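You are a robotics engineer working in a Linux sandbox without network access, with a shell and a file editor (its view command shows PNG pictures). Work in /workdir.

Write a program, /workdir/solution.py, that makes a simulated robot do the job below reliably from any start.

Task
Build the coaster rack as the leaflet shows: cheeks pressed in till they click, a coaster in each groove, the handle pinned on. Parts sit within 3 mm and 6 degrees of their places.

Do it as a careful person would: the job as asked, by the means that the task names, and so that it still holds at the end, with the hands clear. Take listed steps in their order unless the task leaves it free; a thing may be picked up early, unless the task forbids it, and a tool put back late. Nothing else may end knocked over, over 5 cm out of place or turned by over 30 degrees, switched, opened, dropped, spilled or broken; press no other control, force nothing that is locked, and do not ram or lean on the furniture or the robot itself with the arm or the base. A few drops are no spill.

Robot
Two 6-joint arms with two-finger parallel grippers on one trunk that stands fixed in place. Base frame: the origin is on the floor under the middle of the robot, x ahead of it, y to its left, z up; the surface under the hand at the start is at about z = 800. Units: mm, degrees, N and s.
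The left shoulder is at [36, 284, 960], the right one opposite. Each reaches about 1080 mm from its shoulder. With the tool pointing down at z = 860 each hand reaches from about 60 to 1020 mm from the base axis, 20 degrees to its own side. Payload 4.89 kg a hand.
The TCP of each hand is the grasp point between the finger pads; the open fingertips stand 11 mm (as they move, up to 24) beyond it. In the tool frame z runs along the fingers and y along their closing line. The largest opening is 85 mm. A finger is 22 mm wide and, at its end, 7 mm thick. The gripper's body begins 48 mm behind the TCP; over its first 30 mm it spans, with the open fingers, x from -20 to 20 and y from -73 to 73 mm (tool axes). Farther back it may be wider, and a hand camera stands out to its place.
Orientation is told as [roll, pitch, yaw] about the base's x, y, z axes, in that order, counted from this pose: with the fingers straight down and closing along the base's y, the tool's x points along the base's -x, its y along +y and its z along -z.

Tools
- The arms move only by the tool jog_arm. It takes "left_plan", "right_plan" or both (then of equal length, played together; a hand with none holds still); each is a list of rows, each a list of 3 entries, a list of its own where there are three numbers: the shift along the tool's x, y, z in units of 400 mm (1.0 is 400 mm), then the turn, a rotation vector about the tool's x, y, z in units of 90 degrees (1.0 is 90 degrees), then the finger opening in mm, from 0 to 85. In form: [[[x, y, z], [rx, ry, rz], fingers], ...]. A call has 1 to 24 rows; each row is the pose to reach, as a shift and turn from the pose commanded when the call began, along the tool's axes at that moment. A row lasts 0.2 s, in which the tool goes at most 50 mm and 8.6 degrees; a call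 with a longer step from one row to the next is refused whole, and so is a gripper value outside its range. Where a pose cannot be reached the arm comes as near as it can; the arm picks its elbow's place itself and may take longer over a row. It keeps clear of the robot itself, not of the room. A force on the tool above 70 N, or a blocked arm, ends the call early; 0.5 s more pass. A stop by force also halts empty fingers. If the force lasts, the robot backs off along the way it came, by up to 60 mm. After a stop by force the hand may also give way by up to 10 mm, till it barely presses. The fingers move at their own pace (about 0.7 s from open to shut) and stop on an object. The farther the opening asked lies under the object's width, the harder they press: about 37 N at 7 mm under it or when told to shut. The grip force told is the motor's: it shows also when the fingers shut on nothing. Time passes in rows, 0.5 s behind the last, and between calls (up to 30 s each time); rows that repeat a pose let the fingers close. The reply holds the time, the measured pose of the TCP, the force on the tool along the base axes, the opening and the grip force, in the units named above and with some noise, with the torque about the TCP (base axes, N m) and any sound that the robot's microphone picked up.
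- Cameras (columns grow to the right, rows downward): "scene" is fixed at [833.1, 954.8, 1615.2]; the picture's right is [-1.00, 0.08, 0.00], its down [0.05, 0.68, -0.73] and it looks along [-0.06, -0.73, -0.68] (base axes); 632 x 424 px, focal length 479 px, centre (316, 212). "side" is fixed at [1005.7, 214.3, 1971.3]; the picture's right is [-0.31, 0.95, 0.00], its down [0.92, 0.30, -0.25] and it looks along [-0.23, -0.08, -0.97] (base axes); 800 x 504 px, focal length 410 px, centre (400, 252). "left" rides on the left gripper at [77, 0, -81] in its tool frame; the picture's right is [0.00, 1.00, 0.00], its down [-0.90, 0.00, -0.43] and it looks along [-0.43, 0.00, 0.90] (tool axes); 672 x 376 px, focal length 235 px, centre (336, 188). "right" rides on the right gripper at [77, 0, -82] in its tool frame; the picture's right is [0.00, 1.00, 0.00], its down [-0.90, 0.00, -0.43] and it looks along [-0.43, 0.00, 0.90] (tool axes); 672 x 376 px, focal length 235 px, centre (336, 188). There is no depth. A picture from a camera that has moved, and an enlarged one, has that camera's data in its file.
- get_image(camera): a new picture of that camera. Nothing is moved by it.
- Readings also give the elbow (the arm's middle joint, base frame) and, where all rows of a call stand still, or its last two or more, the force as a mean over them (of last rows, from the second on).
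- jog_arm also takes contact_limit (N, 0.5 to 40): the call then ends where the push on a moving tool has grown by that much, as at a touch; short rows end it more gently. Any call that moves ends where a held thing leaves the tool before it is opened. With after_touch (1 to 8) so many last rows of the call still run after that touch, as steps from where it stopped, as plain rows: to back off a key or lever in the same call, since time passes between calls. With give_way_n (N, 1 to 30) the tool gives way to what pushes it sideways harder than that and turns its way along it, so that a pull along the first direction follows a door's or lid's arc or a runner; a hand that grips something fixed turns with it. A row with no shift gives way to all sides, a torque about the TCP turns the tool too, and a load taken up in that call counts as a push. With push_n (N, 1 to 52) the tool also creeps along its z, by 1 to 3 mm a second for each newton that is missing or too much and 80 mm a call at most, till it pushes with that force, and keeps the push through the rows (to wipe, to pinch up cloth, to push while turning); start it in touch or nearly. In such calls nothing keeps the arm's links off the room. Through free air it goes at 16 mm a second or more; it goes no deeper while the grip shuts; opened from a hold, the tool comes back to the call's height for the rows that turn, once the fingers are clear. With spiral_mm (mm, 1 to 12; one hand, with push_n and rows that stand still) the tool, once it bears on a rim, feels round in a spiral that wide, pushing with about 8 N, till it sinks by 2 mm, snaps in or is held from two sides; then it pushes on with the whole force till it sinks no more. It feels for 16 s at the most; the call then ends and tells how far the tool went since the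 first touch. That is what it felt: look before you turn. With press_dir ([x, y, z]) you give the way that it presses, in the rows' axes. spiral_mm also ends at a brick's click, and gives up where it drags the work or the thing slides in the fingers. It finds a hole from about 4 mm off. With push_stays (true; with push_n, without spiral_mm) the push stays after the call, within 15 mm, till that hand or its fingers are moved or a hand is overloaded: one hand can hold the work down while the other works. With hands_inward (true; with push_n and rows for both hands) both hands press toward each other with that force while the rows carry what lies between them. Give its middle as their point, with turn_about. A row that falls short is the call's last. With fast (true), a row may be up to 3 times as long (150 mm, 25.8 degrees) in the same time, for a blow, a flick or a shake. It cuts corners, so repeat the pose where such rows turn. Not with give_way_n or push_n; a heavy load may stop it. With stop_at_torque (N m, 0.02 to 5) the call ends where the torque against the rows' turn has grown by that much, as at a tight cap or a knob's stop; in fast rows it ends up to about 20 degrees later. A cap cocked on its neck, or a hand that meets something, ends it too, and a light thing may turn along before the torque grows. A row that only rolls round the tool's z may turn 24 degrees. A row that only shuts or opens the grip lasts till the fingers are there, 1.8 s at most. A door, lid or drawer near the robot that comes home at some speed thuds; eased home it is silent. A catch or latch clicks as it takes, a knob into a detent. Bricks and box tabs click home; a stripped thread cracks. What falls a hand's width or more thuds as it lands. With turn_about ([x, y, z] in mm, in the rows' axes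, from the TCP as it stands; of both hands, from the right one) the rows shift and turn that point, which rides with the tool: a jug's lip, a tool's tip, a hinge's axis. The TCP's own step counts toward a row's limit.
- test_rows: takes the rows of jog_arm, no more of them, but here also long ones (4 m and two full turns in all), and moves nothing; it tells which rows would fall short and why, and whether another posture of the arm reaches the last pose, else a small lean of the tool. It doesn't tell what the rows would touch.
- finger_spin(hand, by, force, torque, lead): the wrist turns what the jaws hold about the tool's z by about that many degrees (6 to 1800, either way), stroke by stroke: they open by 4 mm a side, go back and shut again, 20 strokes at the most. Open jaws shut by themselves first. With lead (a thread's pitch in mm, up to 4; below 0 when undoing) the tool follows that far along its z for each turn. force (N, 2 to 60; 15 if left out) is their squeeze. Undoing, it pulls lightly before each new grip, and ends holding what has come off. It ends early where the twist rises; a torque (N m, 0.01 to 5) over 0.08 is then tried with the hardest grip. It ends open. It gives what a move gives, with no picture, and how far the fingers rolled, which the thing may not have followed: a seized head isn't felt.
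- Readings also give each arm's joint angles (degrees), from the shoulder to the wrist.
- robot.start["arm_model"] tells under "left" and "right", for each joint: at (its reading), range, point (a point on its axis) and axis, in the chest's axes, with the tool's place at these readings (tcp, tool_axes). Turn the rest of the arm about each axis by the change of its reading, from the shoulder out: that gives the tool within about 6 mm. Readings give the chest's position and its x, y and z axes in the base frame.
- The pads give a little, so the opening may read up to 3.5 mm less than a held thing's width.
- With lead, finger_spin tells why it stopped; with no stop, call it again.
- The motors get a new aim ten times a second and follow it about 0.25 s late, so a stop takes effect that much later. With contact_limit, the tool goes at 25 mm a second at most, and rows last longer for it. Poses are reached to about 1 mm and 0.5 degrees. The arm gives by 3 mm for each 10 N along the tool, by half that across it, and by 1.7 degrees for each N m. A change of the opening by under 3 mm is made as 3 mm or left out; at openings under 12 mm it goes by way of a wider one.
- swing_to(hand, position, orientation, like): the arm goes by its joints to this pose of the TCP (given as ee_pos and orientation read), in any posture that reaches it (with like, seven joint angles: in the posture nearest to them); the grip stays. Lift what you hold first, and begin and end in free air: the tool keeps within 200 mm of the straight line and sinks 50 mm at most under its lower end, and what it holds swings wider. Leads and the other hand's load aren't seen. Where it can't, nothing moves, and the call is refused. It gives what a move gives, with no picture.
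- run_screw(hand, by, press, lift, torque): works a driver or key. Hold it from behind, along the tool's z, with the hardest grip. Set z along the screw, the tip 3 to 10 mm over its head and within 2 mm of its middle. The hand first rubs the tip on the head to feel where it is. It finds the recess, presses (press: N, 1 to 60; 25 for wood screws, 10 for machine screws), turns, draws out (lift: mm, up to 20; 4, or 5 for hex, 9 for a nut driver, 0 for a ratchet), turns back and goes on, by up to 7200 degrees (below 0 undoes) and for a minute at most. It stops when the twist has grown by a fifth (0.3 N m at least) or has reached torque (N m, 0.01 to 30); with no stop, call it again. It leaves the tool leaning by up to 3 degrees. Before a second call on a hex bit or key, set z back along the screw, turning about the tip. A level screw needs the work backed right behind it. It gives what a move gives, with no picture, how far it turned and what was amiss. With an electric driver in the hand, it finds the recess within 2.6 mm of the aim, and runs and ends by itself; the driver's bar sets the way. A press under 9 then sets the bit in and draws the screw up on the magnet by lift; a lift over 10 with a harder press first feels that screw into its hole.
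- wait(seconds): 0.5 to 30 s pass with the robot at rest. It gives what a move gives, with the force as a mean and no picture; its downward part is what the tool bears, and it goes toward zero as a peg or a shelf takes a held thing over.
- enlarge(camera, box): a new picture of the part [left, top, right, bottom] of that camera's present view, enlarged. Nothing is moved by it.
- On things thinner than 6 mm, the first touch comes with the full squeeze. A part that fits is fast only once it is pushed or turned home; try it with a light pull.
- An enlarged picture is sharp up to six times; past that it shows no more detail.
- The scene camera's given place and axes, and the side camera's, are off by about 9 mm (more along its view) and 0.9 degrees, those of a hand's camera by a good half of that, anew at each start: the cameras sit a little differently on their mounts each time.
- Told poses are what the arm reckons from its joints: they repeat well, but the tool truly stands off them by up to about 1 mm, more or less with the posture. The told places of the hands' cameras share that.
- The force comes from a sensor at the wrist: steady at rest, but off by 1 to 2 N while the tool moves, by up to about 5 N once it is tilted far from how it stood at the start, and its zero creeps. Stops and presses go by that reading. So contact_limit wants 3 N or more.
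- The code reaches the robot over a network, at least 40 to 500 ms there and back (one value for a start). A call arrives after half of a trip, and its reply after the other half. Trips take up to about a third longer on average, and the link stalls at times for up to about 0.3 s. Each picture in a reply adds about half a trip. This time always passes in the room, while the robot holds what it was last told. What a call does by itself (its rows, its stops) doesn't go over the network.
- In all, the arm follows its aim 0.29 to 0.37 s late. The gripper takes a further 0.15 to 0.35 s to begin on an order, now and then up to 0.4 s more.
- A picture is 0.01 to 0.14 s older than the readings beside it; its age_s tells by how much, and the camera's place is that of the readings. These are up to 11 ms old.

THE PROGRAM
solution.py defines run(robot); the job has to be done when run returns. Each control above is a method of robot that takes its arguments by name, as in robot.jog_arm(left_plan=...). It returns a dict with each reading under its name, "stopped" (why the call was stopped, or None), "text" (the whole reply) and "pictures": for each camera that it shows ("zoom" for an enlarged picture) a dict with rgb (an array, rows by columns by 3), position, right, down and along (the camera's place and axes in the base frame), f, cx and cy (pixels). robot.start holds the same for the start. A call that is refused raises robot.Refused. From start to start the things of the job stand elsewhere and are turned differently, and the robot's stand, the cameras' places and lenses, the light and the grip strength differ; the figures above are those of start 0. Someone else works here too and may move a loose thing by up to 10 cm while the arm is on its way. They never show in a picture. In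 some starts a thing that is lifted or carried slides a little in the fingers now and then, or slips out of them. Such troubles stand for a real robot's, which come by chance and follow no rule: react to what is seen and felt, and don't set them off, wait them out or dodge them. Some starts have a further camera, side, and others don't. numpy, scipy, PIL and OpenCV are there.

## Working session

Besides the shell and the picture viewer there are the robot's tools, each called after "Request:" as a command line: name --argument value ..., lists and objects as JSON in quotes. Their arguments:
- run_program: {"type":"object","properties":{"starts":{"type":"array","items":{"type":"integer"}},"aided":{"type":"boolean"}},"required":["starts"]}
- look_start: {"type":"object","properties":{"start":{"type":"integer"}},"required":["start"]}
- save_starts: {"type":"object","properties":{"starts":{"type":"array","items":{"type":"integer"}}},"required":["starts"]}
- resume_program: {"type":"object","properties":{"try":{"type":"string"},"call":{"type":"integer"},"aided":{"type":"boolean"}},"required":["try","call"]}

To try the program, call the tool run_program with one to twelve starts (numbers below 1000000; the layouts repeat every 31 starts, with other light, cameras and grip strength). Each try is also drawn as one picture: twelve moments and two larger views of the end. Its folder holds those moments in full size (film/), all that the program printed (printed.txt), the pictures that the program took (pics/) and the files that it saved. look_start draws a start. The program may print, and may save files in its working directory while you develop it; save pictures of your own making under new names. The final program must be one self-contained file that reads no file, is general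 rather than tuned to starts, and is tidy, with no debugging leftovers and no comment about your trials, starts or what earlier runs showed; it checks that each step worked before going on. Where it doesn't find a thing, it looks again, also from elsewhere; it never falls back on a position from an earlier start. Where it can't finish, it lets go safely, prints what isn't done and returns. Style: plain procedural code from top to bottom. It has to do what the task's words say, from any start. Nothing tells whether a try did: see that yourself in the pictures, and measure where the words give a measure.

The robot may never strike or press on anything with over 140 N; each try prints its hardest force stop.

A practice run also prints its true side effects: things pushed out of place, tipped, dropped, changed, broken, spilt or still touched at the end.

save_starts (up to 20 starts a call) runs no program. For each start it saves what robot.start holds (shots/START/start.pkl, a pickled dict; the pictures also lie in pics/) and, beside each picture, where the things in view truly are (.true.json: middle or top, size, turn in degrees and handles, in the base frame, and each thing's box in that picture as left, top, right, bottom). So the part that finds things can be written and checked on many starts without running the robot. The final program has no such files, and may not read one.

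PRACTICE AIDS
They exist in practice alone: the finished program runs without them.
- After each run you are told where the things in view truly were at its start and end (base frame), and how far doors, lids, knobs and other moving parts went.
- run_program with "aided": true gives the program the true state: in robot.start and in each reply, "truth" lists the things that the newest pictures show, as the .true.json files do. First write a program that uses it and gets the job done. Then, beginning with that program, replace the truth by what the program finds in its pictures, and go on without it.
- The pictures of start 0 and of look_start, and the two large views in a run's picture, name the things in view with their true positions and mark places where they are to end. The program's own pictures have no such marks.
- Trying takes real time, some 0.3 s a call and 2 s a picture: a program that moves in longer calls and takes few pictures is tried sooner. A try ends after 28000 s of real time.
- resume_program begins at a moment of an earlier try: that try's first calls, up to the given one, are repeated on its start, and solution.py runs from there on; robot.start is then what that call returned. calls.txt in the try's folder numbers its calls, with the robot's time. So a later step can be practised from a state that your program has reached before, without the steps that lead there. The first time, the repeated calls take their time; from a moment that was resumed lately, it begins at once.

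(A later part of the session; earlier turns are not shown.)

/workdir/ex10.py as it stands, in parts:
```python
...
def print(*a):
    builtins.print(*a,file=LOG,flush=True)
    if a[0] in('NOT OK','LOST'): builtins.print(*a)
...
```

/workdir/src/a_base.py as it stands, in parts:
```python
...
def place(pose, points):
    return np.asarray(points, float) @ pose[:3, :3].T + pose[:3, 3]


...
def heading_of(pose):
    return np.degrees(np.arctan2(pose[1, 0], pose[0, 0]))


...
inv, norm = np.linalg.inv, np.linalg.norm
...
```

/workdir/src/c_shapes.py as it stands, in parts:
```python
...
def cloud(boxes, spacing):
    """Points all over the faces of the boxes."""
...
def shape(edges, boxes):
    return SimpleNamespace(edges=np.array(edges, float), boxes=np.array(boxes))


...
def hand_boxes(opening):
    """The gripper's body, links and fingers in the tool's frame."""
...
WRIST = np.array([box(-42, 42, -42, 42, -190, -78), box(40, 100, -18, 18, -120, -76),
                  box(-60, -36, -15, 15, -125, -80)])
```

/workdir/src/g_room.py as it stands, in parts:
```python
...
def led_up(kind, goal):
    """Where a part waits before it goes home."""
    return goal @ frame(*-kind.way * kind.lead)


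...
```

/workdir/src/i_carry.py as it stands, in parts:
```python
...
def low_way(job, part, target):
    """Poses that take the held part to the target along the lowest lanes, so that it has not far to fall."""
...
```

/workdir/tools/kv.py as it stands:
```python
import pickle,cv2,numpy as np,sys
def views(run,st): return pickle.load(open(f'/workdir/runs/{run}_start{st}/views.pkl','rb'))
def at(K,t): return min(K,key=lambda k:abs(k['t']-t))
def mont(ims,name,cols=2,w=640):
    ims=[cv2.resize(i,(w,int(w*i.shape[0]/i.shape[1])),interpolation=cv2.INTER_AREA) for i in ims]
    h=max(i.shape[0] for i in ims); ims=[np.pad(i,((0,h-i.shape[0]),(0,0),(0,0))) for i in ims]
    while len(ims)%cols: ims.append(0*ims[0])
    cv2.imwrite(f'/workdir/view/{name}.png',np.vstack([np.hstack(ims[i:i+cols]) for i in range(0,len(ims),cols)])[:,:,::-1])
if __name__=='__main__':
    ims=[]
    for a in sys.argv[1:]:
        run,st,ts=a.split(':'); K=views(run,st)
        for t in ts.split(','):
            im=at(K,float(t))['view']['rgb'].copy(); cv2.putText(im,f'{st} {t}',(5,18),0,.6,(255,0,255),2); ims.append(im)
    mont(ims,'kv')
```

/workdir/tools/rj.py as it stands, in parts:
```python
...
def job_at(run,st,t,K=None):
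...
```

```bash
cd /workdir; cat > tools/cy.py <<'EOF'
exec(open('/workdir/tools/rj.py').read())
run=sys.argv[1]
for st in map(int,sys.argv[2:]):
    last=None; print('==',st)
    for k in views(run,st):
        th=k['truth'] or []; O=inv(k['origin'])
        cs=[place(O,t['centre']) for t in th if t['name']=='oiled coaster']; f=[place(O,t['centre']) for t in th if t['name']=='rack foot']
        row=[next((round(c[1]+28,1) for c in cs if abs(c[0]-x)<4 and abs(c[2]-64.5)<3),None) for x in (45,15,-15,-45)]
        if row!=last and any(r is not None for r in row): print(round(k['t']),'held',k['held'],row,'foot',f and (f[0][:2]+[0,28]).round(1),'tool',k['tool'][:3,3].round()); last=row
EOF
python3 tools/cy.py 039 84 212; awk '$1>549' runs/039_start84/log.txt | sed 's/  */ /g' | cut -c1-330
```

```text
== 84
330 held 2 [1.2, None, None, None] foot [0.2 2. ] tool [ 44. -74. 100.]
334 held None [2.6, None, None, None] foot [0.2 2. ] tool [ 45. -75. 155.]
394 held 3 [2.6, None, None, 1.3] foot [0.2 2. ] tool [-45. -73. 101.]
398 held None [2.6, None, None, 2.7] foot [0.2 2. ] tool [-45. -73. 156.]
460 held 4 [2.6, 2.7, None, 2.7] foot [0.2 2. ] tool [ 15. -27. 102.]
464 held None [2.6, 2.0, None, 2.7] foot [0.2 2. ] tool [ 15. -28. 157.]
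532 held 5 [2.6, 2.0, 2.7, 2.7] foot [0.2 2. ] tool [-15. -76. 104.]
657 held 7 [1.9, 2.0, 1.3, -1.6] foot [0.2 2. ] tool [-151.  -27.  167.]
730 held None [1.9, 2.0, 2.0, -1.6] foot [-1.3  2. ] tool [109. -27. 221.]
== 212
256 held 2 [-0.8, None, None, None] foot [-0.2 -0.7] tool [ 45. -73. 101.]
313 held 3 [-0.8, None, None, -0.7] foot [-0.2 -0.7] tool [-46. -74. 100.]
315 held 3 [-0.8, None, None, -2.1] foot [-0.2 -0.7] tool [-46. -76. 100.]
375 held 4 [-0.8, -0.1, None, -2.1] foot [-0.2 -0.7] tool [ 14. -28. 104.]
449 held 5 [-0.8, -0.1, -2.1, -2.1] foot [-0.2 -0.7] tool [-16. -80. 105.]
451 held 5 [-0.8, -0.1, -0.7, -2.1] foot [-0.2 -0.7] tool [-16. -78. 105.]
630 held None [-0.8, -0.0, -0.7, -2.8] foot [-1.6 -0.7] tool [105. -28. 226.]
 554.5 colours handle [(array([-23., 82., 24.]), 0.93), (array([-51., 70., 18.]), 0.7)]
 554.5 closely handle @[-25.2 78.4 21.6] y24 t0 TRUE d[-0. 1.7 0.9] y-156 t0 0.94
 554.5 plan handle (4.4, array([ 38. , -0. , 11.5, -180. , 0. , 0. ]), 55, 0.0)
 561.1 hover handle [0.2 0.2 0.5 0. 0.5 0.1] 0.94 @[-25.1 78.6 22.1] y24 t0 TRUE d[-0.1 1.4 0.4] y-156 t0
 569.3 took handle 44.0 27.7 [-0.3 0.1 -0.5 0.1 0.1 0. ]
 569.3 way handle [[-25, 79, 48], [-4, 56, 133], [0, 0, 178], [0, -28, 177]]
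 586.3 grip handle [ 0.4 1.7 0. 0. -0.1 0.3] 0.89 @[ 0.5 -28.9 177.5] y-0 t0 TRUE d[-0.4 1.4 -0. ] y180 t0
 586.3 rack [0.4 0.5 0.1] 0.76
 594.5 stop stopped in row 19 : the force on the tool changed by as muc [-0.3, -0.2, 1.5]
 594.5 fed handle (0, 0) short 0.2 [ 0.1 -0. -0.2 0.1 -0.3 -0.2] [-0.3, -0.2, 1.5]
 598.5 rack [0.8 0.3 0.2] 0.77
 598.5 placed handle [-0.1 -0.2 0.2 -0.1 0.1 0.1] 0.73 @[ -0.1 -28.2 135.2] y0 t0 TRUE d[0.3 2.1 0.4] y180 t0
 606.1 colours handle [(array([26., 8., 0.]), 0.43), (array([-24., 8., 0.]), 0.41)]
 606.1 closely handle @[ 0.2 -27.9 135. ] y0 t0 TRUE d[-0. 1.9 0.5] y180 t0 0.84
 615.6 colours pin [(array([112., 77., 0.]), 1.0), (array([ 144., 77., -168.]), 0.76)]
 615.6 closely pin @[129.1 74.9 15.7] y1 t7 TRUE d[-0.2 2.3 0.9] y-179 t7 0.91
 615.6 plan pin (2.2, array([ -5., -0., 22., -180., 0., 0.]), 30, -102.5)
 621.2 hover pin [ 0. -0.1 0.5 -0.1 0.1 0. ] 0.87 @[129.2 74.8 16.2] y1 t7 TRUE d[-0.3 2.3 0.4] y-179 t7
 628.8 took pin 16.0 27.9 [-0.2 -0.3 -0.3 0. -0.1 -0.1]
 628.8 way pin [[112, 74, 28], [50, 76, 38], [-6, 76, 40], [-62, 76, 40], [-118, 60, 28], [-142, 20, 53], [-146, -28, 145]]
 657.4 grip pin [-0.2 1. -0. 0.3 -0.2 -0.1] 0.89 @[-127.8 -28.3 145.1] y0 t0 TRUE d[-0. 1.6 0.5] y180 t1
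 657.4 rack [0. 0. 0.] 0
 665.8 stop stopped in row 19 : the force on the tool changed by as muc [1.7, 1.1, -0.7]
 665.8 fed pin (0, 0) short -1.0 [ 1. -0.3 -0.4 0.1 -0.3 -0.3] [1.7, 1.1, -0.7]
 670.0 rack [ 0.6 0.3 -0. ] 0.7
 670.0 placed pin [ 0.3 0.5 -0.2 -0. 0.2 0.2] 0.85 @[-84.2 -27.5 145.2] y0 t0 TRUE d[0.2 2.1 0.3] y180 t0
 678.1 colours pin [(array([263., -8., -18.]), 1.0), (array([293., -18., 168.]), 0.71)]
 678.1 closely pin @[277.8 -16. 16.7] y-18 t7 TRUE d[ 0.2 1.9 -0.2] y161 t7 0.94
 678.1 plan pin (3.0, array([ -9.2, 0. , 19.6, 179.3, -0. , 15.7]), 30, 102.5)
 683.2 hover pin [-0.1 0.3 -0.5 -0.1 -0.1 -0. ] 0.91 @[277.8 -15.7 16.2] y-18 t7 TRUE d[0.3 1.6 0.3] y161 t7
 690.9 took pin 16.0 27.8 [ 0.4 -0.6 -0.4 0.1 0.4 -0.1]
 690.9 way pin [[260, -11, 30], [214, -68, 29], [206, -76, 29], [194, -64, 27], [146, -28, 145]]
 714.5 grip pin [ 0.5 -3. 1.6 0.2 0.5 -0. ] 0.52 @[126.6 -30.3 143.4] y-180 t0 TRUE d[2.3 1.4 1.1] y-0 t0
 714.5 slid? [-1.6 -3.1 -0.1 0.2 -0.3 0.1] 0.77 @[129. -30.3 144.4] y-180 t0 TRUE d[-0.1 1.4 0.2] y-0 t0
 714.5 rack [0. 0. 0.] 0
 726.2 stop stopped in row 19 : the force on the tool changed by as muc [-1.5, -0.7, 0.2]
 726.2 fed pin (0, 0) short -1.1 [ 1.3 -0.1 -0.8 0.1 0. -0.2] [-1.5, -0.7, 0.2]
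 730.4 rack [-0.8 0.4 -0. ] 0.73
 730.4 placed pin [0.3 0.3 0. 0. 0.1 0. ] 0.87 @[ 84.2 -28.3 145.4] y-180 t0 TRUE d[-0.6 2.3 0.2] y-0 t0
 736.5 VERDICT BAD [0.2, 0.2, 3.6, 1.0, 0.7, 0.6, 0.0, 0.9, 0.5]
```

```bash
cd /workdir; cat > t28.py <<'EOF'
exec(open('tools/rj.py').read())
def note(*a): pass
K=views('039',84)
for k in K:
    if 590<k['t']<660: print(round(k['t'],1),k['tool'][:3,3].round(),[ (place(inv(k['origin']),t['centre'])+[0,28,0]).round(1)[:2].tolist() for t in k['truth'] if t['name']=='oiled coaster'])
job=job_at('039',84,657.4,K); part=job.held; k0=at(K,621.2)
pose=k0['poses'][part.step]; job.aim['left']=pose@inv(job.grip); job.reading['left_joint angles']=k0['joints']
part.goal=part.goals[1]
way=low_way(job,part,led_up(part.kind,part.goal))
def dist(pts,B):
    q=abs(place(inv(B),pts))*norm(B[:3,:3],axis=0)-norm(B[:3,:3],axis=0); return norm(np.maximum(q,0),axis=1)+np.minimum(q.max(1),0)
hand=np.concatenate([cloud(hand_boxes(16),2),cloud(WRIST,4)])
for p in way[::4]:
    T=p@inv(job.grip); pts=place(T,hand); r=[]
    for c in job.parts[2:7]:
        d=np.min([dist(pts,c.pose@b) for b in c.kind.shape.boxes],axis=0); r.append((d.min(),hand[d.argmin()]))
    i=np.argmin([x[0] for x in r[:4]])
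    print(p[:3,3].round(),round(heading_of(p)),'coaster',round(r[i][0],1),r[i][1].round(),'handle',round(r[4][0],1))
EOF
python3 t28.py
```

```text
598.5 [ 38. -27. 202.] [[-14.7, 2.7], [15.7, 2.0], [-44.4, 2.7], [46.1, 2.6]]
603.1 [ 49.  -8. 313.] [[-14.7, 2.7], [15.7, 2.0], [-44.4, 2.7], [46.1, 2.6]]
606.1 [-50.  -8. 313.] [[-14.7, 2.7], [15.7, 2.0], [-44.4, 2.7], [46.1, 2.6]]
612.8 [167.  59. 221.] [[-14.7, 2.7], [15.7, 2.0], [-44.4, 2.7], [46.1, 2.6]]
615.6 [ 67.  60. 222.] [[-14.7, 2.7], [15.7, 2.0], [-44.4, 2.7], [46.1, 2.6]]
621.2 [111.  75.  94.] [[-14.7, 2.7], [15.7, 2.0], [-44.4, 2.7], [46.1, 2.6]]
657.4 [-151.  -27.  167.] [[-14.7, 1.3], [15.7, 2.0], [-44.4, -1.6], [45.4, 1.9]]
[111.  75.  28.] 1 coaster 35.1 [-42.  42. -78.] handle 20.1
[90. 76. 28.] 1 coaster 22.5 [-20.  50. -36.] handle 21.2
[74. 76. 36.] 1 coaster 8.5 [-20.  50. -36.] handle 21.3
[58. 76. 38.] 1 coaster 6.4 [-20.  50. -36.] handle 21.3
[42. 76. 39.] 1 coaster 6.5 [ -6.  50. -40.] handle 21.4
[26. 76. 40.] 1 coaster 6.8 [ 10.  50. -42.] handle 21.5
[10. 76. 40.] 1 coaster 7.2 [-20.  50. -36.] handle 21.5
[-6. 76. 40.] 1 coaster 7.0 [-18.  50. -36.] handle 21.6
[-22.  76.  40.] 1 coaster 7.1 [-20.  50. -36.] handle 21.7
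[-38.  76.  40.] 1 coaster 7.2 [-16.  50. -38.] handle 21.7
[-54.  76.  40.] 1 coaster 7.4 [  0.  50. -38.] handle 21.8
[-70.  72.  40.] 1 coaster 3.6 [ 16.  50. -40.] handle 17.9
[-86.  68.  40.] 1 coaster 10.6 [ 20.  50. -54.] handle 14.0
[-102.   64.   35.] 1 coaster 18.6 [ 42.  42. -78.] handle 10.2
[-118.   60.   28.] 1 coaster 21.0 [ 42.  42. -78.] handle 6.4
[-134.   48.   41.] 1 coaster 20.9 [ 92.  18. -76.] handle 11.2
[-138.   40.   41.] 0 coaster 27.3 [100.  18. -76.] handle 7.5
[-138.   28.   41.] 0 coaster 27.1 [100.  18. -76.] handle 5.6
[-150.   12.   74.] 0 coaster 60.1 [100.  18. -76.] handle 31.1
[-150.   -4.   74.] 0 coaster 60.1 [100.  18. -76.] handle 31.1
[-150.  -20.   74.] 0 coaster 60.1 [100.  18. -76.] handle 31.1
```

```bash
cd /workdir && ls && wc -l src/*.py && cat src/i_carry.py
```

```text
B
L
S
__pycache__
build.sh
cal.pkl
cal0.npy
cloud.npy
ex1.py
ex10.py
ex11.py
ex2.py
ex3.py
ex4.py
ex5.py
ex6.py
ex7.py
ex8.py
ex9.py
lib0.py
lib1.py
lib2.py
pics
runs
shots
sol_028.py
sol_029.py
solution.py
src
src_v1
src_v2
src_v3
src_v4
start0
t1.py
t10.py
t11.py
t12.py
t13.py
t14.py
t15.py
t16.py
t17.py
t18.py
t19.py
t2.py
t20.py
t21.py
t22.py
t23.py
t24.py
t25.py
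t26.py
t27.py
t28.py
t3.py
t4.py
t5.py
t6.py
t7.py
t8.py
t9.py
tools
view
   70 src/a_base.py
  138 src/b_arm.py
  140 src/c_shapes.py
  162 src/d_see.py
   76 src/e_sweep.py
   82 src/f_kinds.py
  173 src/g_room.py
  166 src/h_look.py
  238 src/i_carry.py
  337 src/j_build.py
   21 src/z_dev.py
 1603 total


# ---------------------------------------------------------------- carrying

LANE, CLEARANCE = 4, 10


def lane_heights(heights, points, xs, ys):
    """For each place of the grid, the least height at which the points, set there, are over the heights."""
    points = points[np.argsort(points[:, 2])]
    cells, lowest = np.unique(2 * np.round(points[:, :2] / 2).astype(int), axis=0, return_index=True)
    need = np.full((len(ys), len(xs)), -np.inf, np.float32)
    for (i, j), z in zip(cells + np.round([xs[0], ys[0]]).astype(int) - MAP_CORNER, points[lowest, 2].tolist()):
        np.maximum(need, heights[j::LANE, i::LANE][:len(ys), :len(xs)] - z, out=need)
    return need


def cheapest_ways(need, toll, source):
    """The cost of the way from the source to each place of the grid, and the place before it on that way."""
    index = np.arange(need.size).reshape(need.shape)
    pairs = ((index[:, :-1], index[:, 1:]), (index[:-1], index[1:]),
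             (index[:-1, :-1], index[1:, 1:]), (index[:-1, 1:], index[1:, :-1]))
    a, b = (np.concatenate([pair[end].ravel() for pair in pairs]) for end in (0, 1))
    length = LANE * np.hypot(*np.subtract(np.divmod(a, need.shape[1]), np.divmod(b, need.shape[1])))
    cost = length * (toll.flat[a] + toll.flat[b]) / 2 + 2 * abs(need.flat[a] - need.flat[b])
    return dijkstra(coo_matrix((cost, (a, b)), (need.size,) * 2), False, source, True)


def low_way(job, part, target):
    """Poses that take the held part to the target along the lowest lanes, so that it has not far to fall."""
    kind, start, room = part.kind, job.aim[job.side] @ job.grip, make_room(other_boxes(job, part))
    tools = swing(job, job.aim[job.side], target @ inv(job.grip))
    if tools is None:
        return None
    turns = [shifted(pose, -pose[:3, 3]) for pose in [start] + [tool @ job.grip for tool in tools[0]]]
    if gap(turns[0], turns[-1])[1] < 10:
        turns = [turns[0], turns[-1]]
    angle = sum(gap(a, b)[1] for a, b in zip(turns, turns[1:]))
    body = np.concatenate([kind.cloud, place(inv(job.grip), hand_cloud(kind.width))])
    xs = np.arange(-330 + target[0, 3] % LANE - 2, 400, LANE)
    ys = np.arange(-152 + target[1, 3] % LANE, 152, LANE)
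    x, y = np.meshgrid(xs, ys)
    stages = []
    for group in (turns[:1], turns, turns[-1:]):
        points = np.concatenate([place(turn, body) for turn in group])
        need, wide = (lane_heights(room[margin], points, xs, ys) for margin in (3, 12))
        over = need + CLEARANCE + job.headroom
        wrists = [place(turn @ inv(job.grip), [0, 0, -242]) - shoulder(job) for turn in group]
        spans = np.array([norm(np.dstack([x, y, over]) + wrist, axis=2) for wrist in wrists])
        brink = sum(np.maximum(0, excess) for excess in (-85 - y, 5 * (-112 - y), y - 110, x - 350, spans.max(0) - 875))
        beyond = np.maximum(0, np.maximum(330 - spans.min(0), spans.max(0) - 905))
        stages.append((over, 1 + (need + wide + 2 * points[:, 2].min()) / 20 + brink / 6 + 5 * beyond))
    (first, first_toll), (turning, turning_toll), (last, last_toll) = stages
    ends = [np.hypot(x - pose[0, 3], y - pose[1, 3]).argmin() for pose in (start, target)]
    (there, before), (back, after) = cheapest_ways(first, first_toll, ends[0]), cheapest_ways(last, last_toll, ends[1])
    pivot = np.argmin(there + back + (angle * turning_toll + 4 * turning - 2 * first - 2 * last).ravel())
    out, home = [pivot], [pivot]
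    while out[0] != ends[0]:
        out.insert(0, before[out[0]])
    while home[-1] != ends[1]:
        home.append(after[home[-1]])
    cells = out + [pivot] * len(turns) + home
    heights = maximum_filter1d(np.r_[first.flat[out], turning.flat[[pivot] * len(turns)], last.flat[home]], 7)
    attitudes = turns[:1] * len(out) + turns + turns[-1:] * len(home)
    way = [shifted(turn, (x.flat[cell], y.flat[cell], z)) for turn, cell, z in zip(attitudes, cells, heights)]
    return [lifted(start, heights[0])] + way[2:-2] + [lifted(target, heights[-1]), target]


def strain(job):
    """The torque on the tool and the fingers' opening, each in units of what shows a snag."""
    return np.r_[np.divide(job.reading[job.side + '_wrist_torque'], .12), job.reading[job.side + '_gripper_width'] / .9]


def carry(job, part, target):
    """Takes the held part to the target in short stretches, and backs off from anything it snags on."""
    way = low_way(job, part, target)
    if way is None:
        return False
    note(job, 'way', part.kind.name, [pose[:3, 3].round().astype(int).tolist() for pose in way[::14] + way[-1:]])  #DEV
    tools, low = [way[0] @ inv(job.grip)], -part.kind.cloud[:, 2].min() + 60
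    if not jog(job, tools, step=8, hold=0):
        measure_grip(job, part)
        return False
    for pose in way[1:]:
        tools += between(tools[-1], pose @ inv(job.grip), 6)
    for high, group in itertools.groupby(tools[1:], key=lambda tool: (tool @ job.grip)[2, 3] > low):
        group, count = list(group), 20 if high else part.kind.stretch
        for first in range(0, len(group), count):
            start, before, stretch = job.aim[job.side], strain(job), group[first:first + count]
            ended = jog(job, stretch, hold=0) if high else jog(job, stretch, hold=0, contact_limit=4.5)
            if not ended or (norm(strain(job) - before) > 1 and has_shifted(job, part)):
                note(job, 'SNAG', ended, strain(job) - before, (job.aim['left'] @ job.grip)[:3, 3])  #DEV
                if holding(job, part):
                    jog(job, between(job.aim[job.side], start, 4)[:4], step=6)
                if job.held and not ended and not has_shifted(job, part):
                    job.headroom = (job.headroom + 12) % 36
                return False
    return True


def has_shifted(job, part):
    """Whether a look shows the part to have slid in the fingers, or out of them."""
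    grip = job.grip
    return measure_grip(job, part) is None or job.grip is not grip


def holding(job, part):
    return job.reading[job.side + '_gripper_width'] > part.kind.width - 5


def measure_grip(job, part, also=np.zeros((0, 3))):
    """Looks how the part sits in the fingers. Returns the picture and that pose, or None if the part is gone."""
    kind, tool = part.kind, measured(job)
    pose, pads = tool @ job.grip, tool @ frame(z=finger_reach(kind.width) - 6)
    if not holding(job, part):
        part.pose, job.held = resting(kind, make_room(other_boxes(job, part))[0], pose), None
        note(job, 'LOST', kind.name, told(job, part, pose))  #DEV
        return None
    view, blockers = snap(job, np.concatenate([corners_of(kind, pose), also]), 8), other_boxes(job, part)
    if hidden(place(pose, kind.cloud[::9]), eye(job, view)[:3, 3], blockers).mean() > .25:
        return view, job.grip
    likely = [pose] + [square for square in [squared(pose, pads)] if gap(square, pose)[1] > 3]
    starts = [pads @ frame(0, y, z, pitch=pitch) @ inv(pads) @ start
              for z in (0, 2.5) for y in (0, 1.5, -1.5) for pitch in (0, 1, -1) for start in likely]
    seen, support = best_fit(job, [view], kind.shape, starts, [1.2, 1.5, 1.2, .8, 1, .4], (2, 1.2, .8, .6),
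                             blockers, pads, enough=.87)
    note(job, 'grip', kind.name, untwist(inv(pads) @ seen @ inv(pose) @ pads), round(support, 2), told(job, part, seen))  #DEV
    if support < .75:
        starts = [shifted(pads @ frame(x, pitch=pitch) @ inv(pads) @ start, -UP * drop)
                  for x in (0, -4, 4) for drop in np.arange(-4, bite(kind, job.grip), 4) for start in likely
                  for pitch in (0, -2, 2, -4, 4, -6.5, 6.5, -9, 9, -12, 12, -16, 16, -21, 21, -27, 27)]
        slid, better = best_fit(job, [view], kind.shape, starts, [4, 1, 4, 2, 3, .4], (2.5, 2, 1.5, 1, .7),
                                blockers, pads, enough=.85)
        note(job, 'slid?', untwist(inv(pads) @ slid @ inv(pose) @ pads), round(better, 2), told(job, part, slid))  #DEV
        if better > support + .11:
            seen, support = slid, better
    if support < .6:
        return view, job.grip
    distance, angle = gap(seen, pose)
    if distance > 3.2 or angle > 2.2:
        job.grip = inv(tool) @ seen
    if support > .8 and len(likely) == 1:
        between_pads = inv(pads) @ seen
        normal = between_pads[:3, abs(between_pads[1, :3]).argmax()]
        job.skew += (normal @ between_pads[:3, 3] / normal[1] - job.skew) / 2
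    return view, inv(tool) @ seen


def squared(pose, pads):
    """The pose turned about the pads till a face of the part lies flat on them."""
    axes = (inv(pads) @ pose)[:3, :3]
    normal = axes[:, abs(axes[1]).argmax()]
    turn = np.cross(normal * np.sign(normal[1]), [0, 1, 0])
    return pads @ twist([0, 0, 0, *np.degrees(turn / np.sinc(np.arcsin(norm(turn)) / np.pi))]) @ inv(pads) @ pose


def let_go(job, part):
    """Opens the fingers a little and lifts them off the part."""
    part.pose, part.sure, job.held = measured(job) @ job.grip, False, None
    set_fingers(job, max(part.kind.width, job.reading[job.side + '_gripper_width']) + 4.5)
    start = job.aim[job.side]
    jog(job, [shifted(start, UP * 25), raised(job, start, start[2, 3] + 55)], step=15, free=True)


def steady_spots(kind):
    """All places (x, y, z, heading) on the bench, the board and its fixtures that would bear the part."""
    (length, width), spots = kind.footprint, []
    under = np.array([(x, y, 0) for x in range(-length, length + 1, 2) for y in np.linspace(-width, width, 9)])
    corners = [np.all(under[:, :2] * signs >= kind.base, axis=1) for signs in itertools.product((1, -1), repeat=2)]
    middles, bare = np.array(list(itertools.product(range(-270, 351, 10), range(-80, 121, 5), [0]))), make_room()[0]
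    for yaw in range(0, 360, 90):
        heights = heights_at(bare, middles[:, None] + place(frame(yaw=yaw), under))
        tops = heights.max(1)
        steady = np.all([heights[:, corner].max(1) == tops for corner in corners], axis=0) & (tops <= kind.perch)
        spots += [(x, y, top, yaw) for (x, y, _), top in zip(middles[steady], tops[steady])]
    return spots


def free_spot(job, part, here, grip):
    """A place near here for the part, held so, and how to take it from there at its turn; or None.

    lift is how far over that place the part is to be let go, as the fingertips stand out below it.
    """
    kind = part.kind
    now, later = make_room(other_boxes(job, part)), make_room(other_boxes(job, part, part.step))
    ground = {margin: np.maximum(now[margin], later[margin]) for margin in now}
    rest, hand = resting(kind, 0 * now[0], np.eye(4)), hand_cloud(kind.width + 8)
    heading = heading_of(here)
    spots = sorted((np.hypot(x - here[0, 3], y - here[1, 3]) / 60 + np.hypot(x, y + 28) / 200
                    + abs((yaw - heading + 180) % 360 - 180) / 45, x, y, z, yaw) for x, y, z, yaw in steady_spots(kind))
    best, limit = None, np.inf
    for cost, *spot in itertools.takewhile(lambda spot: spot[0] < limit, spots):
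        pose = frame(*spot) @ rest
        cost += crowding(ground, place(pose, kind.cloud[::5] + UP * 2))
        if cost >= limit:
            continue
        lift = max(0, sunk(now[1], place(pose @ inv(grip), hand)))
        tool = shifted(pose @ inv(grip), UP * (lift + 3))
        cost += lift / 3 + crowding(now, place(tool, hand))
        if cost < limit and lift <= kind.fall and reachable(job, now, tool):
            plan = plan_hold(job, kind, pose, later, free_goals(job, part), kind.plain, tool if kind.stands else None)
            if plan and (best is None or cost + plan.cost < best.cost):
                best = SimpleNamespace(cost=cost + plan.cost, pose=pose, plan=plan, lift=lift)
                limit = cost + min(2, plan.cost - 3)
    note(job, 'spot', kind.name, best and (round(best.cost, 1), untwist(best.pose), round(best.lift, 1)))  #DEV
    return best


def put_aside(job, part):
    """Sets the held part down on a free spot, else where it was. One that stands on edge is taken anew at once."""
    spot = free_spot(job, part, job.aim[job.side] @ job.grip, job.grip)
    if spot is None:
        spot = SimpleNamespace(pose=part.pose, plan=None, lift=0)
    if not carry(job, part, shifted(spot.pose, UP * (spot.lift + CLEARANCE))):
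        return
    set_down(job, CLEARANCE + 6)
    if spot.plan is None or not part.kind.stands:
        let_go(job, part)
        part.pose = spot.pose
        return
    pose = shifted(measured(job) @ job.grip, UP * (spot.pose - measured(job) @ job.grip)[2, 3])
    set_fingers(job, part.kind.width + 7)
    jog(job, [pose @ inv(spot.pose) @ spot.plan.tool @ frame(y=-job.skew)], step=4, contact_limit=5)
    set_fingers(job, 0)
    job.grip, part.pose, part.goal = inv(measured(job)) @ pose, pose, spot.plan.goal
    jog(job, [shifted(job.aim[job.side], UP * CLEARANCE)], step=5)
    measure_grip(job, part)


def set_down(job, depth):
    """Lowers the held part till it bears on something."""
    if not jog(job, [shifted(job.aim[job.side], -UP * depth)], step=2.5, hold=0, contact_limit=4):
        jog(job, [shifted(job.aim[job.side], UP * .8)])


def free_goals(job, part):
    """The part's goals at which no other part sits yet."""
    return [goal for goal in part.goals if not any(other.done and gap(other.pose, goal)[0] < 10 for other in job.parts)]
```

```bash
cd /workdir && cat src/j_build.py
```

```text
# ---------------------------------------------------------------- building

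def take(job, part, plan):
    """Grips the part as planned, after a last look from just above it; tells whether it is held."""
    kind, part.sure = part.kind, False
    hover = raised(job, plan.tool @ frame(z=-25), plan.tool[2, 3] + 54)
    if not travel(job, hover, plan.opening):
        note(job, 'NO TRAVEL')  #DEV
        return False
    view = snap(job, corners_of(kind, part.pose), 10)
    blockers = np.concatenate([FIXTURES, other_boxes(job, part)])
    pose, support = fit(job, [view], kind.shape, part.pose, [1.5, 1.5, .6, .7, .7, 1.5], (3, 2, 1.5, 1, .7), blockers)
    note(job, 'hover', kind.name, untwist(inv(part.pose) @ pose), round(support, 2), told(job, part, pose))  #DEV
    if support < .6:
        return False
    tool, part.pose = pose @ inv(part.pose) @ plan.tool @ frame(y=-job.skew), pose
    if jog(job, [tool @ frame(z=-25), tool @ frame(z=-8)], step=5, hold=0, contact_limit=6):
        jog(job, [tool], step=2.5, contact_limit=5)
    short = gap(measured(job), tool)[0]
    if short < max(2, bite(kind, plan.grip) / 3) and -4 < set_fingers(job, 0) - kind.width < 8:
        job.held, job.grip = part, inv(measured(job)) @ tool @ frame(y=job.skew) @ plan.grip
        note(job, 'took', kind.name, job.reading['left_gripper_width'], job.reading['left_grip_force'], untwist(inv(tool) @ measured(job)))  #DEV
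        return plan.goal is not None or measure_grip(job, part) is not None
    note(job, 'MISSED', kind.name, short, job.reading['left_gripper_width'])  #DEV
    set_fingers(job, plan.opening)
    jog(job, [tool @ frame(z=-25), hover], step=10, free=True)
    return False


def sight_rack(job, view, goal, blockers):
    """The goal as this picture shows the rack to stand."""
    members, blockers = [(FOOT, FOOT_HOME)], [FIXTURES, blockers]
    for part in job.parts:
        if part.done and part.kind is COASTER_KIND:
            blockers.append(part.pose @ part.kind.shape.boxes)
        elif part.done:
            members.append((part.kind.shape, part.goal))
    shift, support = fit(job, [view], combined(members), np.eye(4), [1, 1, .4, .1, .1, .2], (2.5, 2, 1.5, 1, .7),
                         np.concatenate(blockers), frame(*goal[:3, 3]))
    note(job, 'rack', (shift @ goal - goal)[:3, 3], round(support, 2))  #DEV
    return shift @ goal if support > .35 else goal


def corner_in(job, goal, grip, sides):
    """Dips one corner of the tilted cheek into the mortise, draws it into the corner there and rights the cheek."""
    corner = frame(*np.multiply(sides, (6, 16)), -72)

    def tool(along, height, share):
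        tilt = frame(*np.multiply(sides, along), 11 + height, 0, 7 * share * sides[0], -3 * share * sides[1])
        return goal @ corner @ tilt @ inv(corner) @ inv(grip)

    if not jog(job, [tool(-2.4, 9, 1), tool(-2.4, 4, 1)], step=4, contact_limit=6):
        return False
    job.aim[job.side] = measured(job)
    jog(job, [tool(-2.4, -5, 1)], step=1.5, hold=0, contact_limit=3.5)
    depth = (measured(job) - tool(-2.4, 0, 1))[2, 3]
    note(job, 'corner', depth, job.reading['left_wrist_force'])  #DEV
    way = [tool(along, depth - deeper, share)
           for along, deeper, share in ((-2.4, .7, 1), (2.2, .9, 1), (2.2, 2.4, .8), (1.5, 3.4, .5), (.5, 4.4, 0))]
    return jog(job, way, step=2, hold=0, contact_limit=12)


FEELERS = ((0, 0), (1.3, 0), (-1.3, 0), (0, 1.6), (0, -1.6), (2.6, 0), (-2.6, 0), (0, 3.2), (0, -3.2))


def insert(job, part):
    """Feels the held part home, trying a little to the sides where it meets a rim; tells whether it is there."""
    kind, way = part.kind, part.goal[:3, :3] @ part.kind.way
    for feeler, sides in zip(FEELERS, itertools.cycle(((1, -1), (-1, -1), (1, 1), (-1, 1)))):
        looked = measure_grip(job, part, part.goal[None, :3, 3])
        if looked is None or not well_held(job, part):
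            return False
        view, grip = looked
        goal = sight_rack(job, view, part.goal, measured(job) @ grip @ kind.shape.boxes)
        goal = goal @ frame(*feeler @ kind.sideways)
        tool, job.aim[job.side] = goal @ inv(grip), measured(job)
        if kind is CHEEK_KIND:
            lined = corner_in(job, goal, grip, sides)
        elif lined := jog(job, [shifted(tool, way * (6 - kind.lead))], step=4, contact_limit=6):
            job.aim[job.side] = measured(job)
            jog(job, [shifted(tool, way * (7 - kind.lead))], hold=0)
        if lined:
            jog(job, [shifted(tool, way * 5)], step=2.2, hold=0, contact_limit=5)
        short = (tool - measured(job))[:3, 3] @ way
        note(job, 'fed', kind.name, feeler, 'short', round(short, 1), untwist(inv(tool) @ measured(job)), job.reading['left_wrist_force'])  #DEV
        if not holding(job, part) or short < 5:
            return True
        jog(job, [shifted(tool, -way * kind.lead)], step=6)
    part.goal = None
    return False


def well_held(job, part):
    """Whether the part sits deep enough in the fingers, and so that the hand has room at its goal."""
    grip = frame(y=-job.grip[1, 3]) @ job.grip
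    return (part.goal is not None and bite(part.kind, grip) >= part.kind.bite
            and suits(job, part.kind, make_room(other_boxes(job, part)), part.goal, grip, 3))


def press(job):
    """Pushes straight down, harder each time, till a catch clicks.

    The push stays on: a hand that eased off while it still gripped could lever the catch open again.
    """
    before = job.catches
    for depth in (9, 3, 3):
        if job.catches <= before:
            jog(job, [shifted(job.aim[job.side], -UP * depth)], step=1)
            note(job, 'pressed', depth, job.reading['left_wrist_force'], job.reading['left_wrist_torque'])  #DEV


def secure_cheeks(job):
    """Presses on the fitted cheeks with the shut fingers as long as one of them is not clicked in."""
    cheeks = [part for part in job.parts if part.kind is CHEEK_KIND and part.done]
    for part in cheeks[::-1] * 2:
        top = frame(*place(part.pose, UP * (72 + finger_reach(0))), 90) @ DOWN
        if job.catches < len(cheeks) and travel(job, shifted(top, UP * 25), 0):
            jog(job, [shifted(top, -UP * 6)], step=3, hold=0, contact_limit=5)
            press(job)
            jog(job, [shifted(top, UP * 40)], free=True)
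    if job.catches < len(cheeks):
        raise Stuck('a cheek is not clicked in')


def check_placed(job, part):
    """Measures a part at its goal against the rack; returns how well the picture bears that out."""
    kind, view = part.kind, snap(job, corners_of(part.kind, part.goal), 25)
    goal = sight_rack(job, view, part.goal, part.goal @ kind.shape.boxes)
    if kind is COASTER_KIND:
        starts = [goal @ frame(y=along) for along in (0, 4, -4, 8, -8, 12, -12)]
    else:
        starts = [goal @ frame(*-kind.way * short) for short in (0, 3, 6)]
    pose, support = best_fit(job, [view], kind.shape, [goal] if job.held else starts, [2, 2, .4, .5, .7, .7],
                             (2.5, 2, 1.5, 1, .7), np.concatenate([FIXTURES, other_boxes(job, part)]), enough=.8)
    part.pose, part.sure = part.goal @ inv(goal) @ pose, support > .74
    note(job, 'placed', part.kind.name, untwist(inv(goal) @ pose), round(support, 2), told(job, part, part.pose))  #DEV
    return support


def centre_in_groove(job, part):
    """Slides the held coaster along its groove till it stands in the middle."""
    for _ in range(2):
        if (measured(job) @ job.grip - part.goal)[2, 3] > 2.8 or check_placed(job, part) < .62:
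            return
        start, miss = job.aim[job.side], (part.goal - part.pose)[1, 3]
        if abs(miss) < 1:
            return
        jog(job, [shifted(start, (0, 0, 2)), shifted(start, (0, miss, 2)), shifted(start, (0, miss, .5))], step=2)


def goal_reached(job, part, within):
    """The free goal that the part sits at, or None."""
    for goal, twin in itertools.product(free_goals(job, part), part.kind.twins):
        distance, angle = gap(part.pose @ twin, goal)
        if distance < within and angle < 2 * within:
            return goal
    return None


def move_aside(job, part, dearest):
    """Sets a loose part on a free spot, if there is one from where it costs less than that to take it."""
    for _ in range(12):
        if job.held:
            put_aside(job, part)
            if not job.held:
                return
            continue
        if not part.sure:
            locate(job, part)
        plan = plan_hold(job, part.kind, part.pose, make_room(other_boxes(job, part)))
        if plan is None and nudge(job, part):
            continue
        spot = plan and free_spot(job, part, plan.tool @ plan.grip, plan.grip)
        if spot is None or spot.plan.cost > dearest:
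            return
        note(job, 'loose plan', part.kind.name, plan.cost, untwist(inv(plan.grip)), plan.opening)  #DEV
        take(job, part, plan)
    if job.held:
        raise Stuck(f'a {part.kind.name} could not be moved aside')


def plan_nudge(job, part, room):
    """Where to set the shut fingers beside a part that is hemmed in, and the shift that frees it; or None."""
    kind, body, hand, leans = part.kind, place(part.pose, part.kind.cloud), hand_cloud(0), (0, 15, -15)
    for length, turn in itertools.product((26, 50, 85, 130, 190), range(0, 360, 90)):
        lane = frame(*part.pose[:2, 3], 0, heading_of(part.pose) + turn)
        path = np.linspace(0, length, length // 2)[:, None] * lane[:3, 0]
        end = shifted(part.pose, path[-1])
        if (np.diff([sunk(room[-2], body + shift) for shift in path]).max() > 2.5
                or not (-300 < end[0, 3] < 365 and -110 < end[1, 3] < 135)
                or not plan_hold(job, kind, resting(kind, room[-2], end), room)):
            continue
        face, options = place(inv(lane), body), []
        face = face[abs(face[:, 1]) < 16]
        top = face[face[:, 0] < face[:, 0].min() + 6, 2].max()
        for y, depth, yaw, pitch, roll in itertools.product((0, 4, -4, 8, -8), (9, 6, 3.5), (0, 180), leans, leans):
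            tool = frame(0, y, top - depth, 0, pitch, roll) @ frame(z=finger_reach(0), yaw=yaw) @ DOWN
            tips = place(tool, hand)
            tool = lane @ frame(face[:, 0].min() - tips[tips[:, 2] < top + 2, 0].max() - 4) @ tool
            cost = crowding(room, (place(tool, hand) + path[::3, None]).reshape(-1, 3))
            options.append((cost + abs(y) / 4 + (9 - depth) / 2 + (abs(pitch) + abs(roll)) / 10, tool))
        for cost, tool in sorted(options, key=lambda option: option[0]):
            if cost < np.inf and all(reachable(job, room, shifted(tool, shift), 30) for shift in path[[0, -1]]):
                return tool, path[-1]
    return None


def nudge(job, part):
    """Pushes a lying part that the fingers cannot get round to where they can; tells whether there was a way to."""
    plan = None if part.kind.stands else plan_nudge(job, part, make_room(other_boxes(job, part)))
    note(job, 'nudge plan', plan and (untwist(plan[0]), plan[1]))  #DEV
    if plan is None or not travel(job, shifted(plan[0], UP * 30), 0):
        return False
    (tool, shift), part.sure = plan, False
    if jog(job, [tool], step=4, contact_limit=5):
        jog(job, [shifted(tool, shift * (1 + 4 / norm(shift)))], step=4, contact_limit=6)
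        part.pose = shifted(part.pose, (measured(job) - tool)[:3, 3])
    note(job, 'nudged', (measured(job) - tool)[:3, 3], job.reading['left_wrist_force'])  #DEV
    clear = shifted(job.aim[job.side], -2 * shift / norm(shift))
    jog(job, [clear, shifted(clear, UP * 30)], step=10, free=True)
    return True


def clear_the_way(job):
    """Moves aside the loose parts that lie in the way of others, or that would be hard to take at their turn."""
    for part in job.parts:
        if not part.kind.stands and part.pose is not None:
            now, later = make_room(other_boxes(job, part)), make_room(other_boxes(job, part, part.step))
            plans = plan_hold(job, part.kind, part.pose, now), plan_hold(job, part.kind, part.pose, later, part.goals)
            cost_now, cost_later = (plan.cost if plan else 99 for plan in plans)
            note(job, 'hemmed?', part.kind.name, round(cost_now, 1), round(cost_later, 1), sunk(later[3], place(part.pose, part.kind.cloud)))  #DEV
            if sunk(later[3], place(part.pose, part.kind.cloud)) > 60:
                move_aside(job, part, np.inf)
            elif cost_later > max(cost_now + 4, 11):
                move_aside(job, part, cost_later - 4)
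            part.sure = False


def look_over_coasters(job):
    """Sees once more that each coaster stands right, as the handle will bar the way to them."""
    coasters = [part for part in job.parts if part.kind is COASTER_KIND]
    for part in coasters:
        if go_over(job, part.goal[:3, 3] + (0, 30, 40), 210):
            part.done = False
            check_placed(job, part)
            fit_part(job, part)


def fit_part(job, part):
    """Brings one part home and makes sure that it sits there."""
    kind, within, job.headroom = part.kind, 2.3, 0
    for _ in range(30):
        if job.held and not well_held(job, part):
            put_aside(job, part)
        elif job.held:
            if carry(job, part, led_up(kind, part.goal)) and insert(job, part):
                if kind is CHEEK_KIND:
                    press(job)
                if kind is COASTER_KIND:
                    centre_in_groove(job, part)
                let_go(job, part)
                if kind is CHEEK_KIND and job.catches > part.step:
                    part.pose, part.done = part.goal, True
                    return
                check_placed(job, part)
        elif not part.sure:
            locate(job, part)
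        elif (goal := goal_reached(job, part, within)) is None:
            room = make_room(other_boxes(job, part))
            plan = plan_hold(job, kind, part.pose, room, free_goals(job, part)) or plan_hold(job, kind, part.pose, room)
            note(job, 'plan', kind.name, plan and (round(plan.cost, 1), untwist(inv(plan.grip)), plan.opening, plan.goal is not None and plan.goal[0, 3]))  #DEV
            if plan:
                part.goal = plan.goal
                take(job, part, plan)
            elif within < 3:
                within, part.sure = 3, False
            elif not nudge(job, part):
                raise Stuck(f'a {kind.name} lies where the fingers cannot get at it')
        else:
            part.goal, part.done = goal, True
            return
    raise Stuck(f'a {kind.name} would not go home')


BENCH_HEIGHT = 800


def begin(robot):
    """All that the program knows and keeps track of."""
    start = robot.start
    job = SimpleNamespace(
        robot=robot, reading=start, side='left', parts=make_parts(),
        arm=start['arm_model']['left'], chest=frame(*start['chest position']), opening={'left': 85, 'right': 85},
        origin=np.eye(4),  # the frame that poses count from
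        wide=make_view(start['pictures']['left']),
        lens=np.eye(4),  # how the hand's camera truly sits on its mount
        held=None, grip=None,  # the part in the fingers, and its pose in the tool's frame
        catches=0,  # how many cheeks are clicked in, by what has been heard
        skew=0,  # how far the middle between the pads lies off the TCP
        headroom=0)  # how much higher than planned to carry, after a snag
    job.chest[:3, :3] = np.transpose(start['chest axes'])
    job.aim = {side: measured(job, side) for side in job.opening}
    job.mount = inv(job.aim['left']) @ job.wide.camera
    return job


def run(robot):
    job = begin(robot)
    try:
        jog(job, [lifted(job.aim['right'], 1180), frame(160, -230, 1180) @ DOWN], side='right')
        jog(job, [lifted(job.aim['left'], 1130)], free=True)
        find_kit(job)
        views = calibrate(job)
        for part in job.parts:
            if part.pose is None:
                part.pose = next(iter(spot(job, part, views)), None)
        for part in job.parts:
            if part.pose is not None and not part.sure:
                look_closely(job, part)
        for part in job.parts:
            if part.step in (0, 2):
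                clear_the_way(job)
            if part.kind is HANDLE_KIND:
                look_over_coasters(job)
            fit_part(job, part)
            secure_cheeks(job)
    except (Stuck, robot.Refused) as trouble:
        print(f'Stopped: {trouble}. Not fitted:', ', '.join(part.kind.name for part in job.parts if not part.done))
        if job.held:
            set_down(job, 180)
            let_go(job, job.held)
    finally:  #DEV
        verdict(job)  #DEV
        dump(job)  #DEV
    jog(job, [lifted(job.aim['left'], 230)])
```

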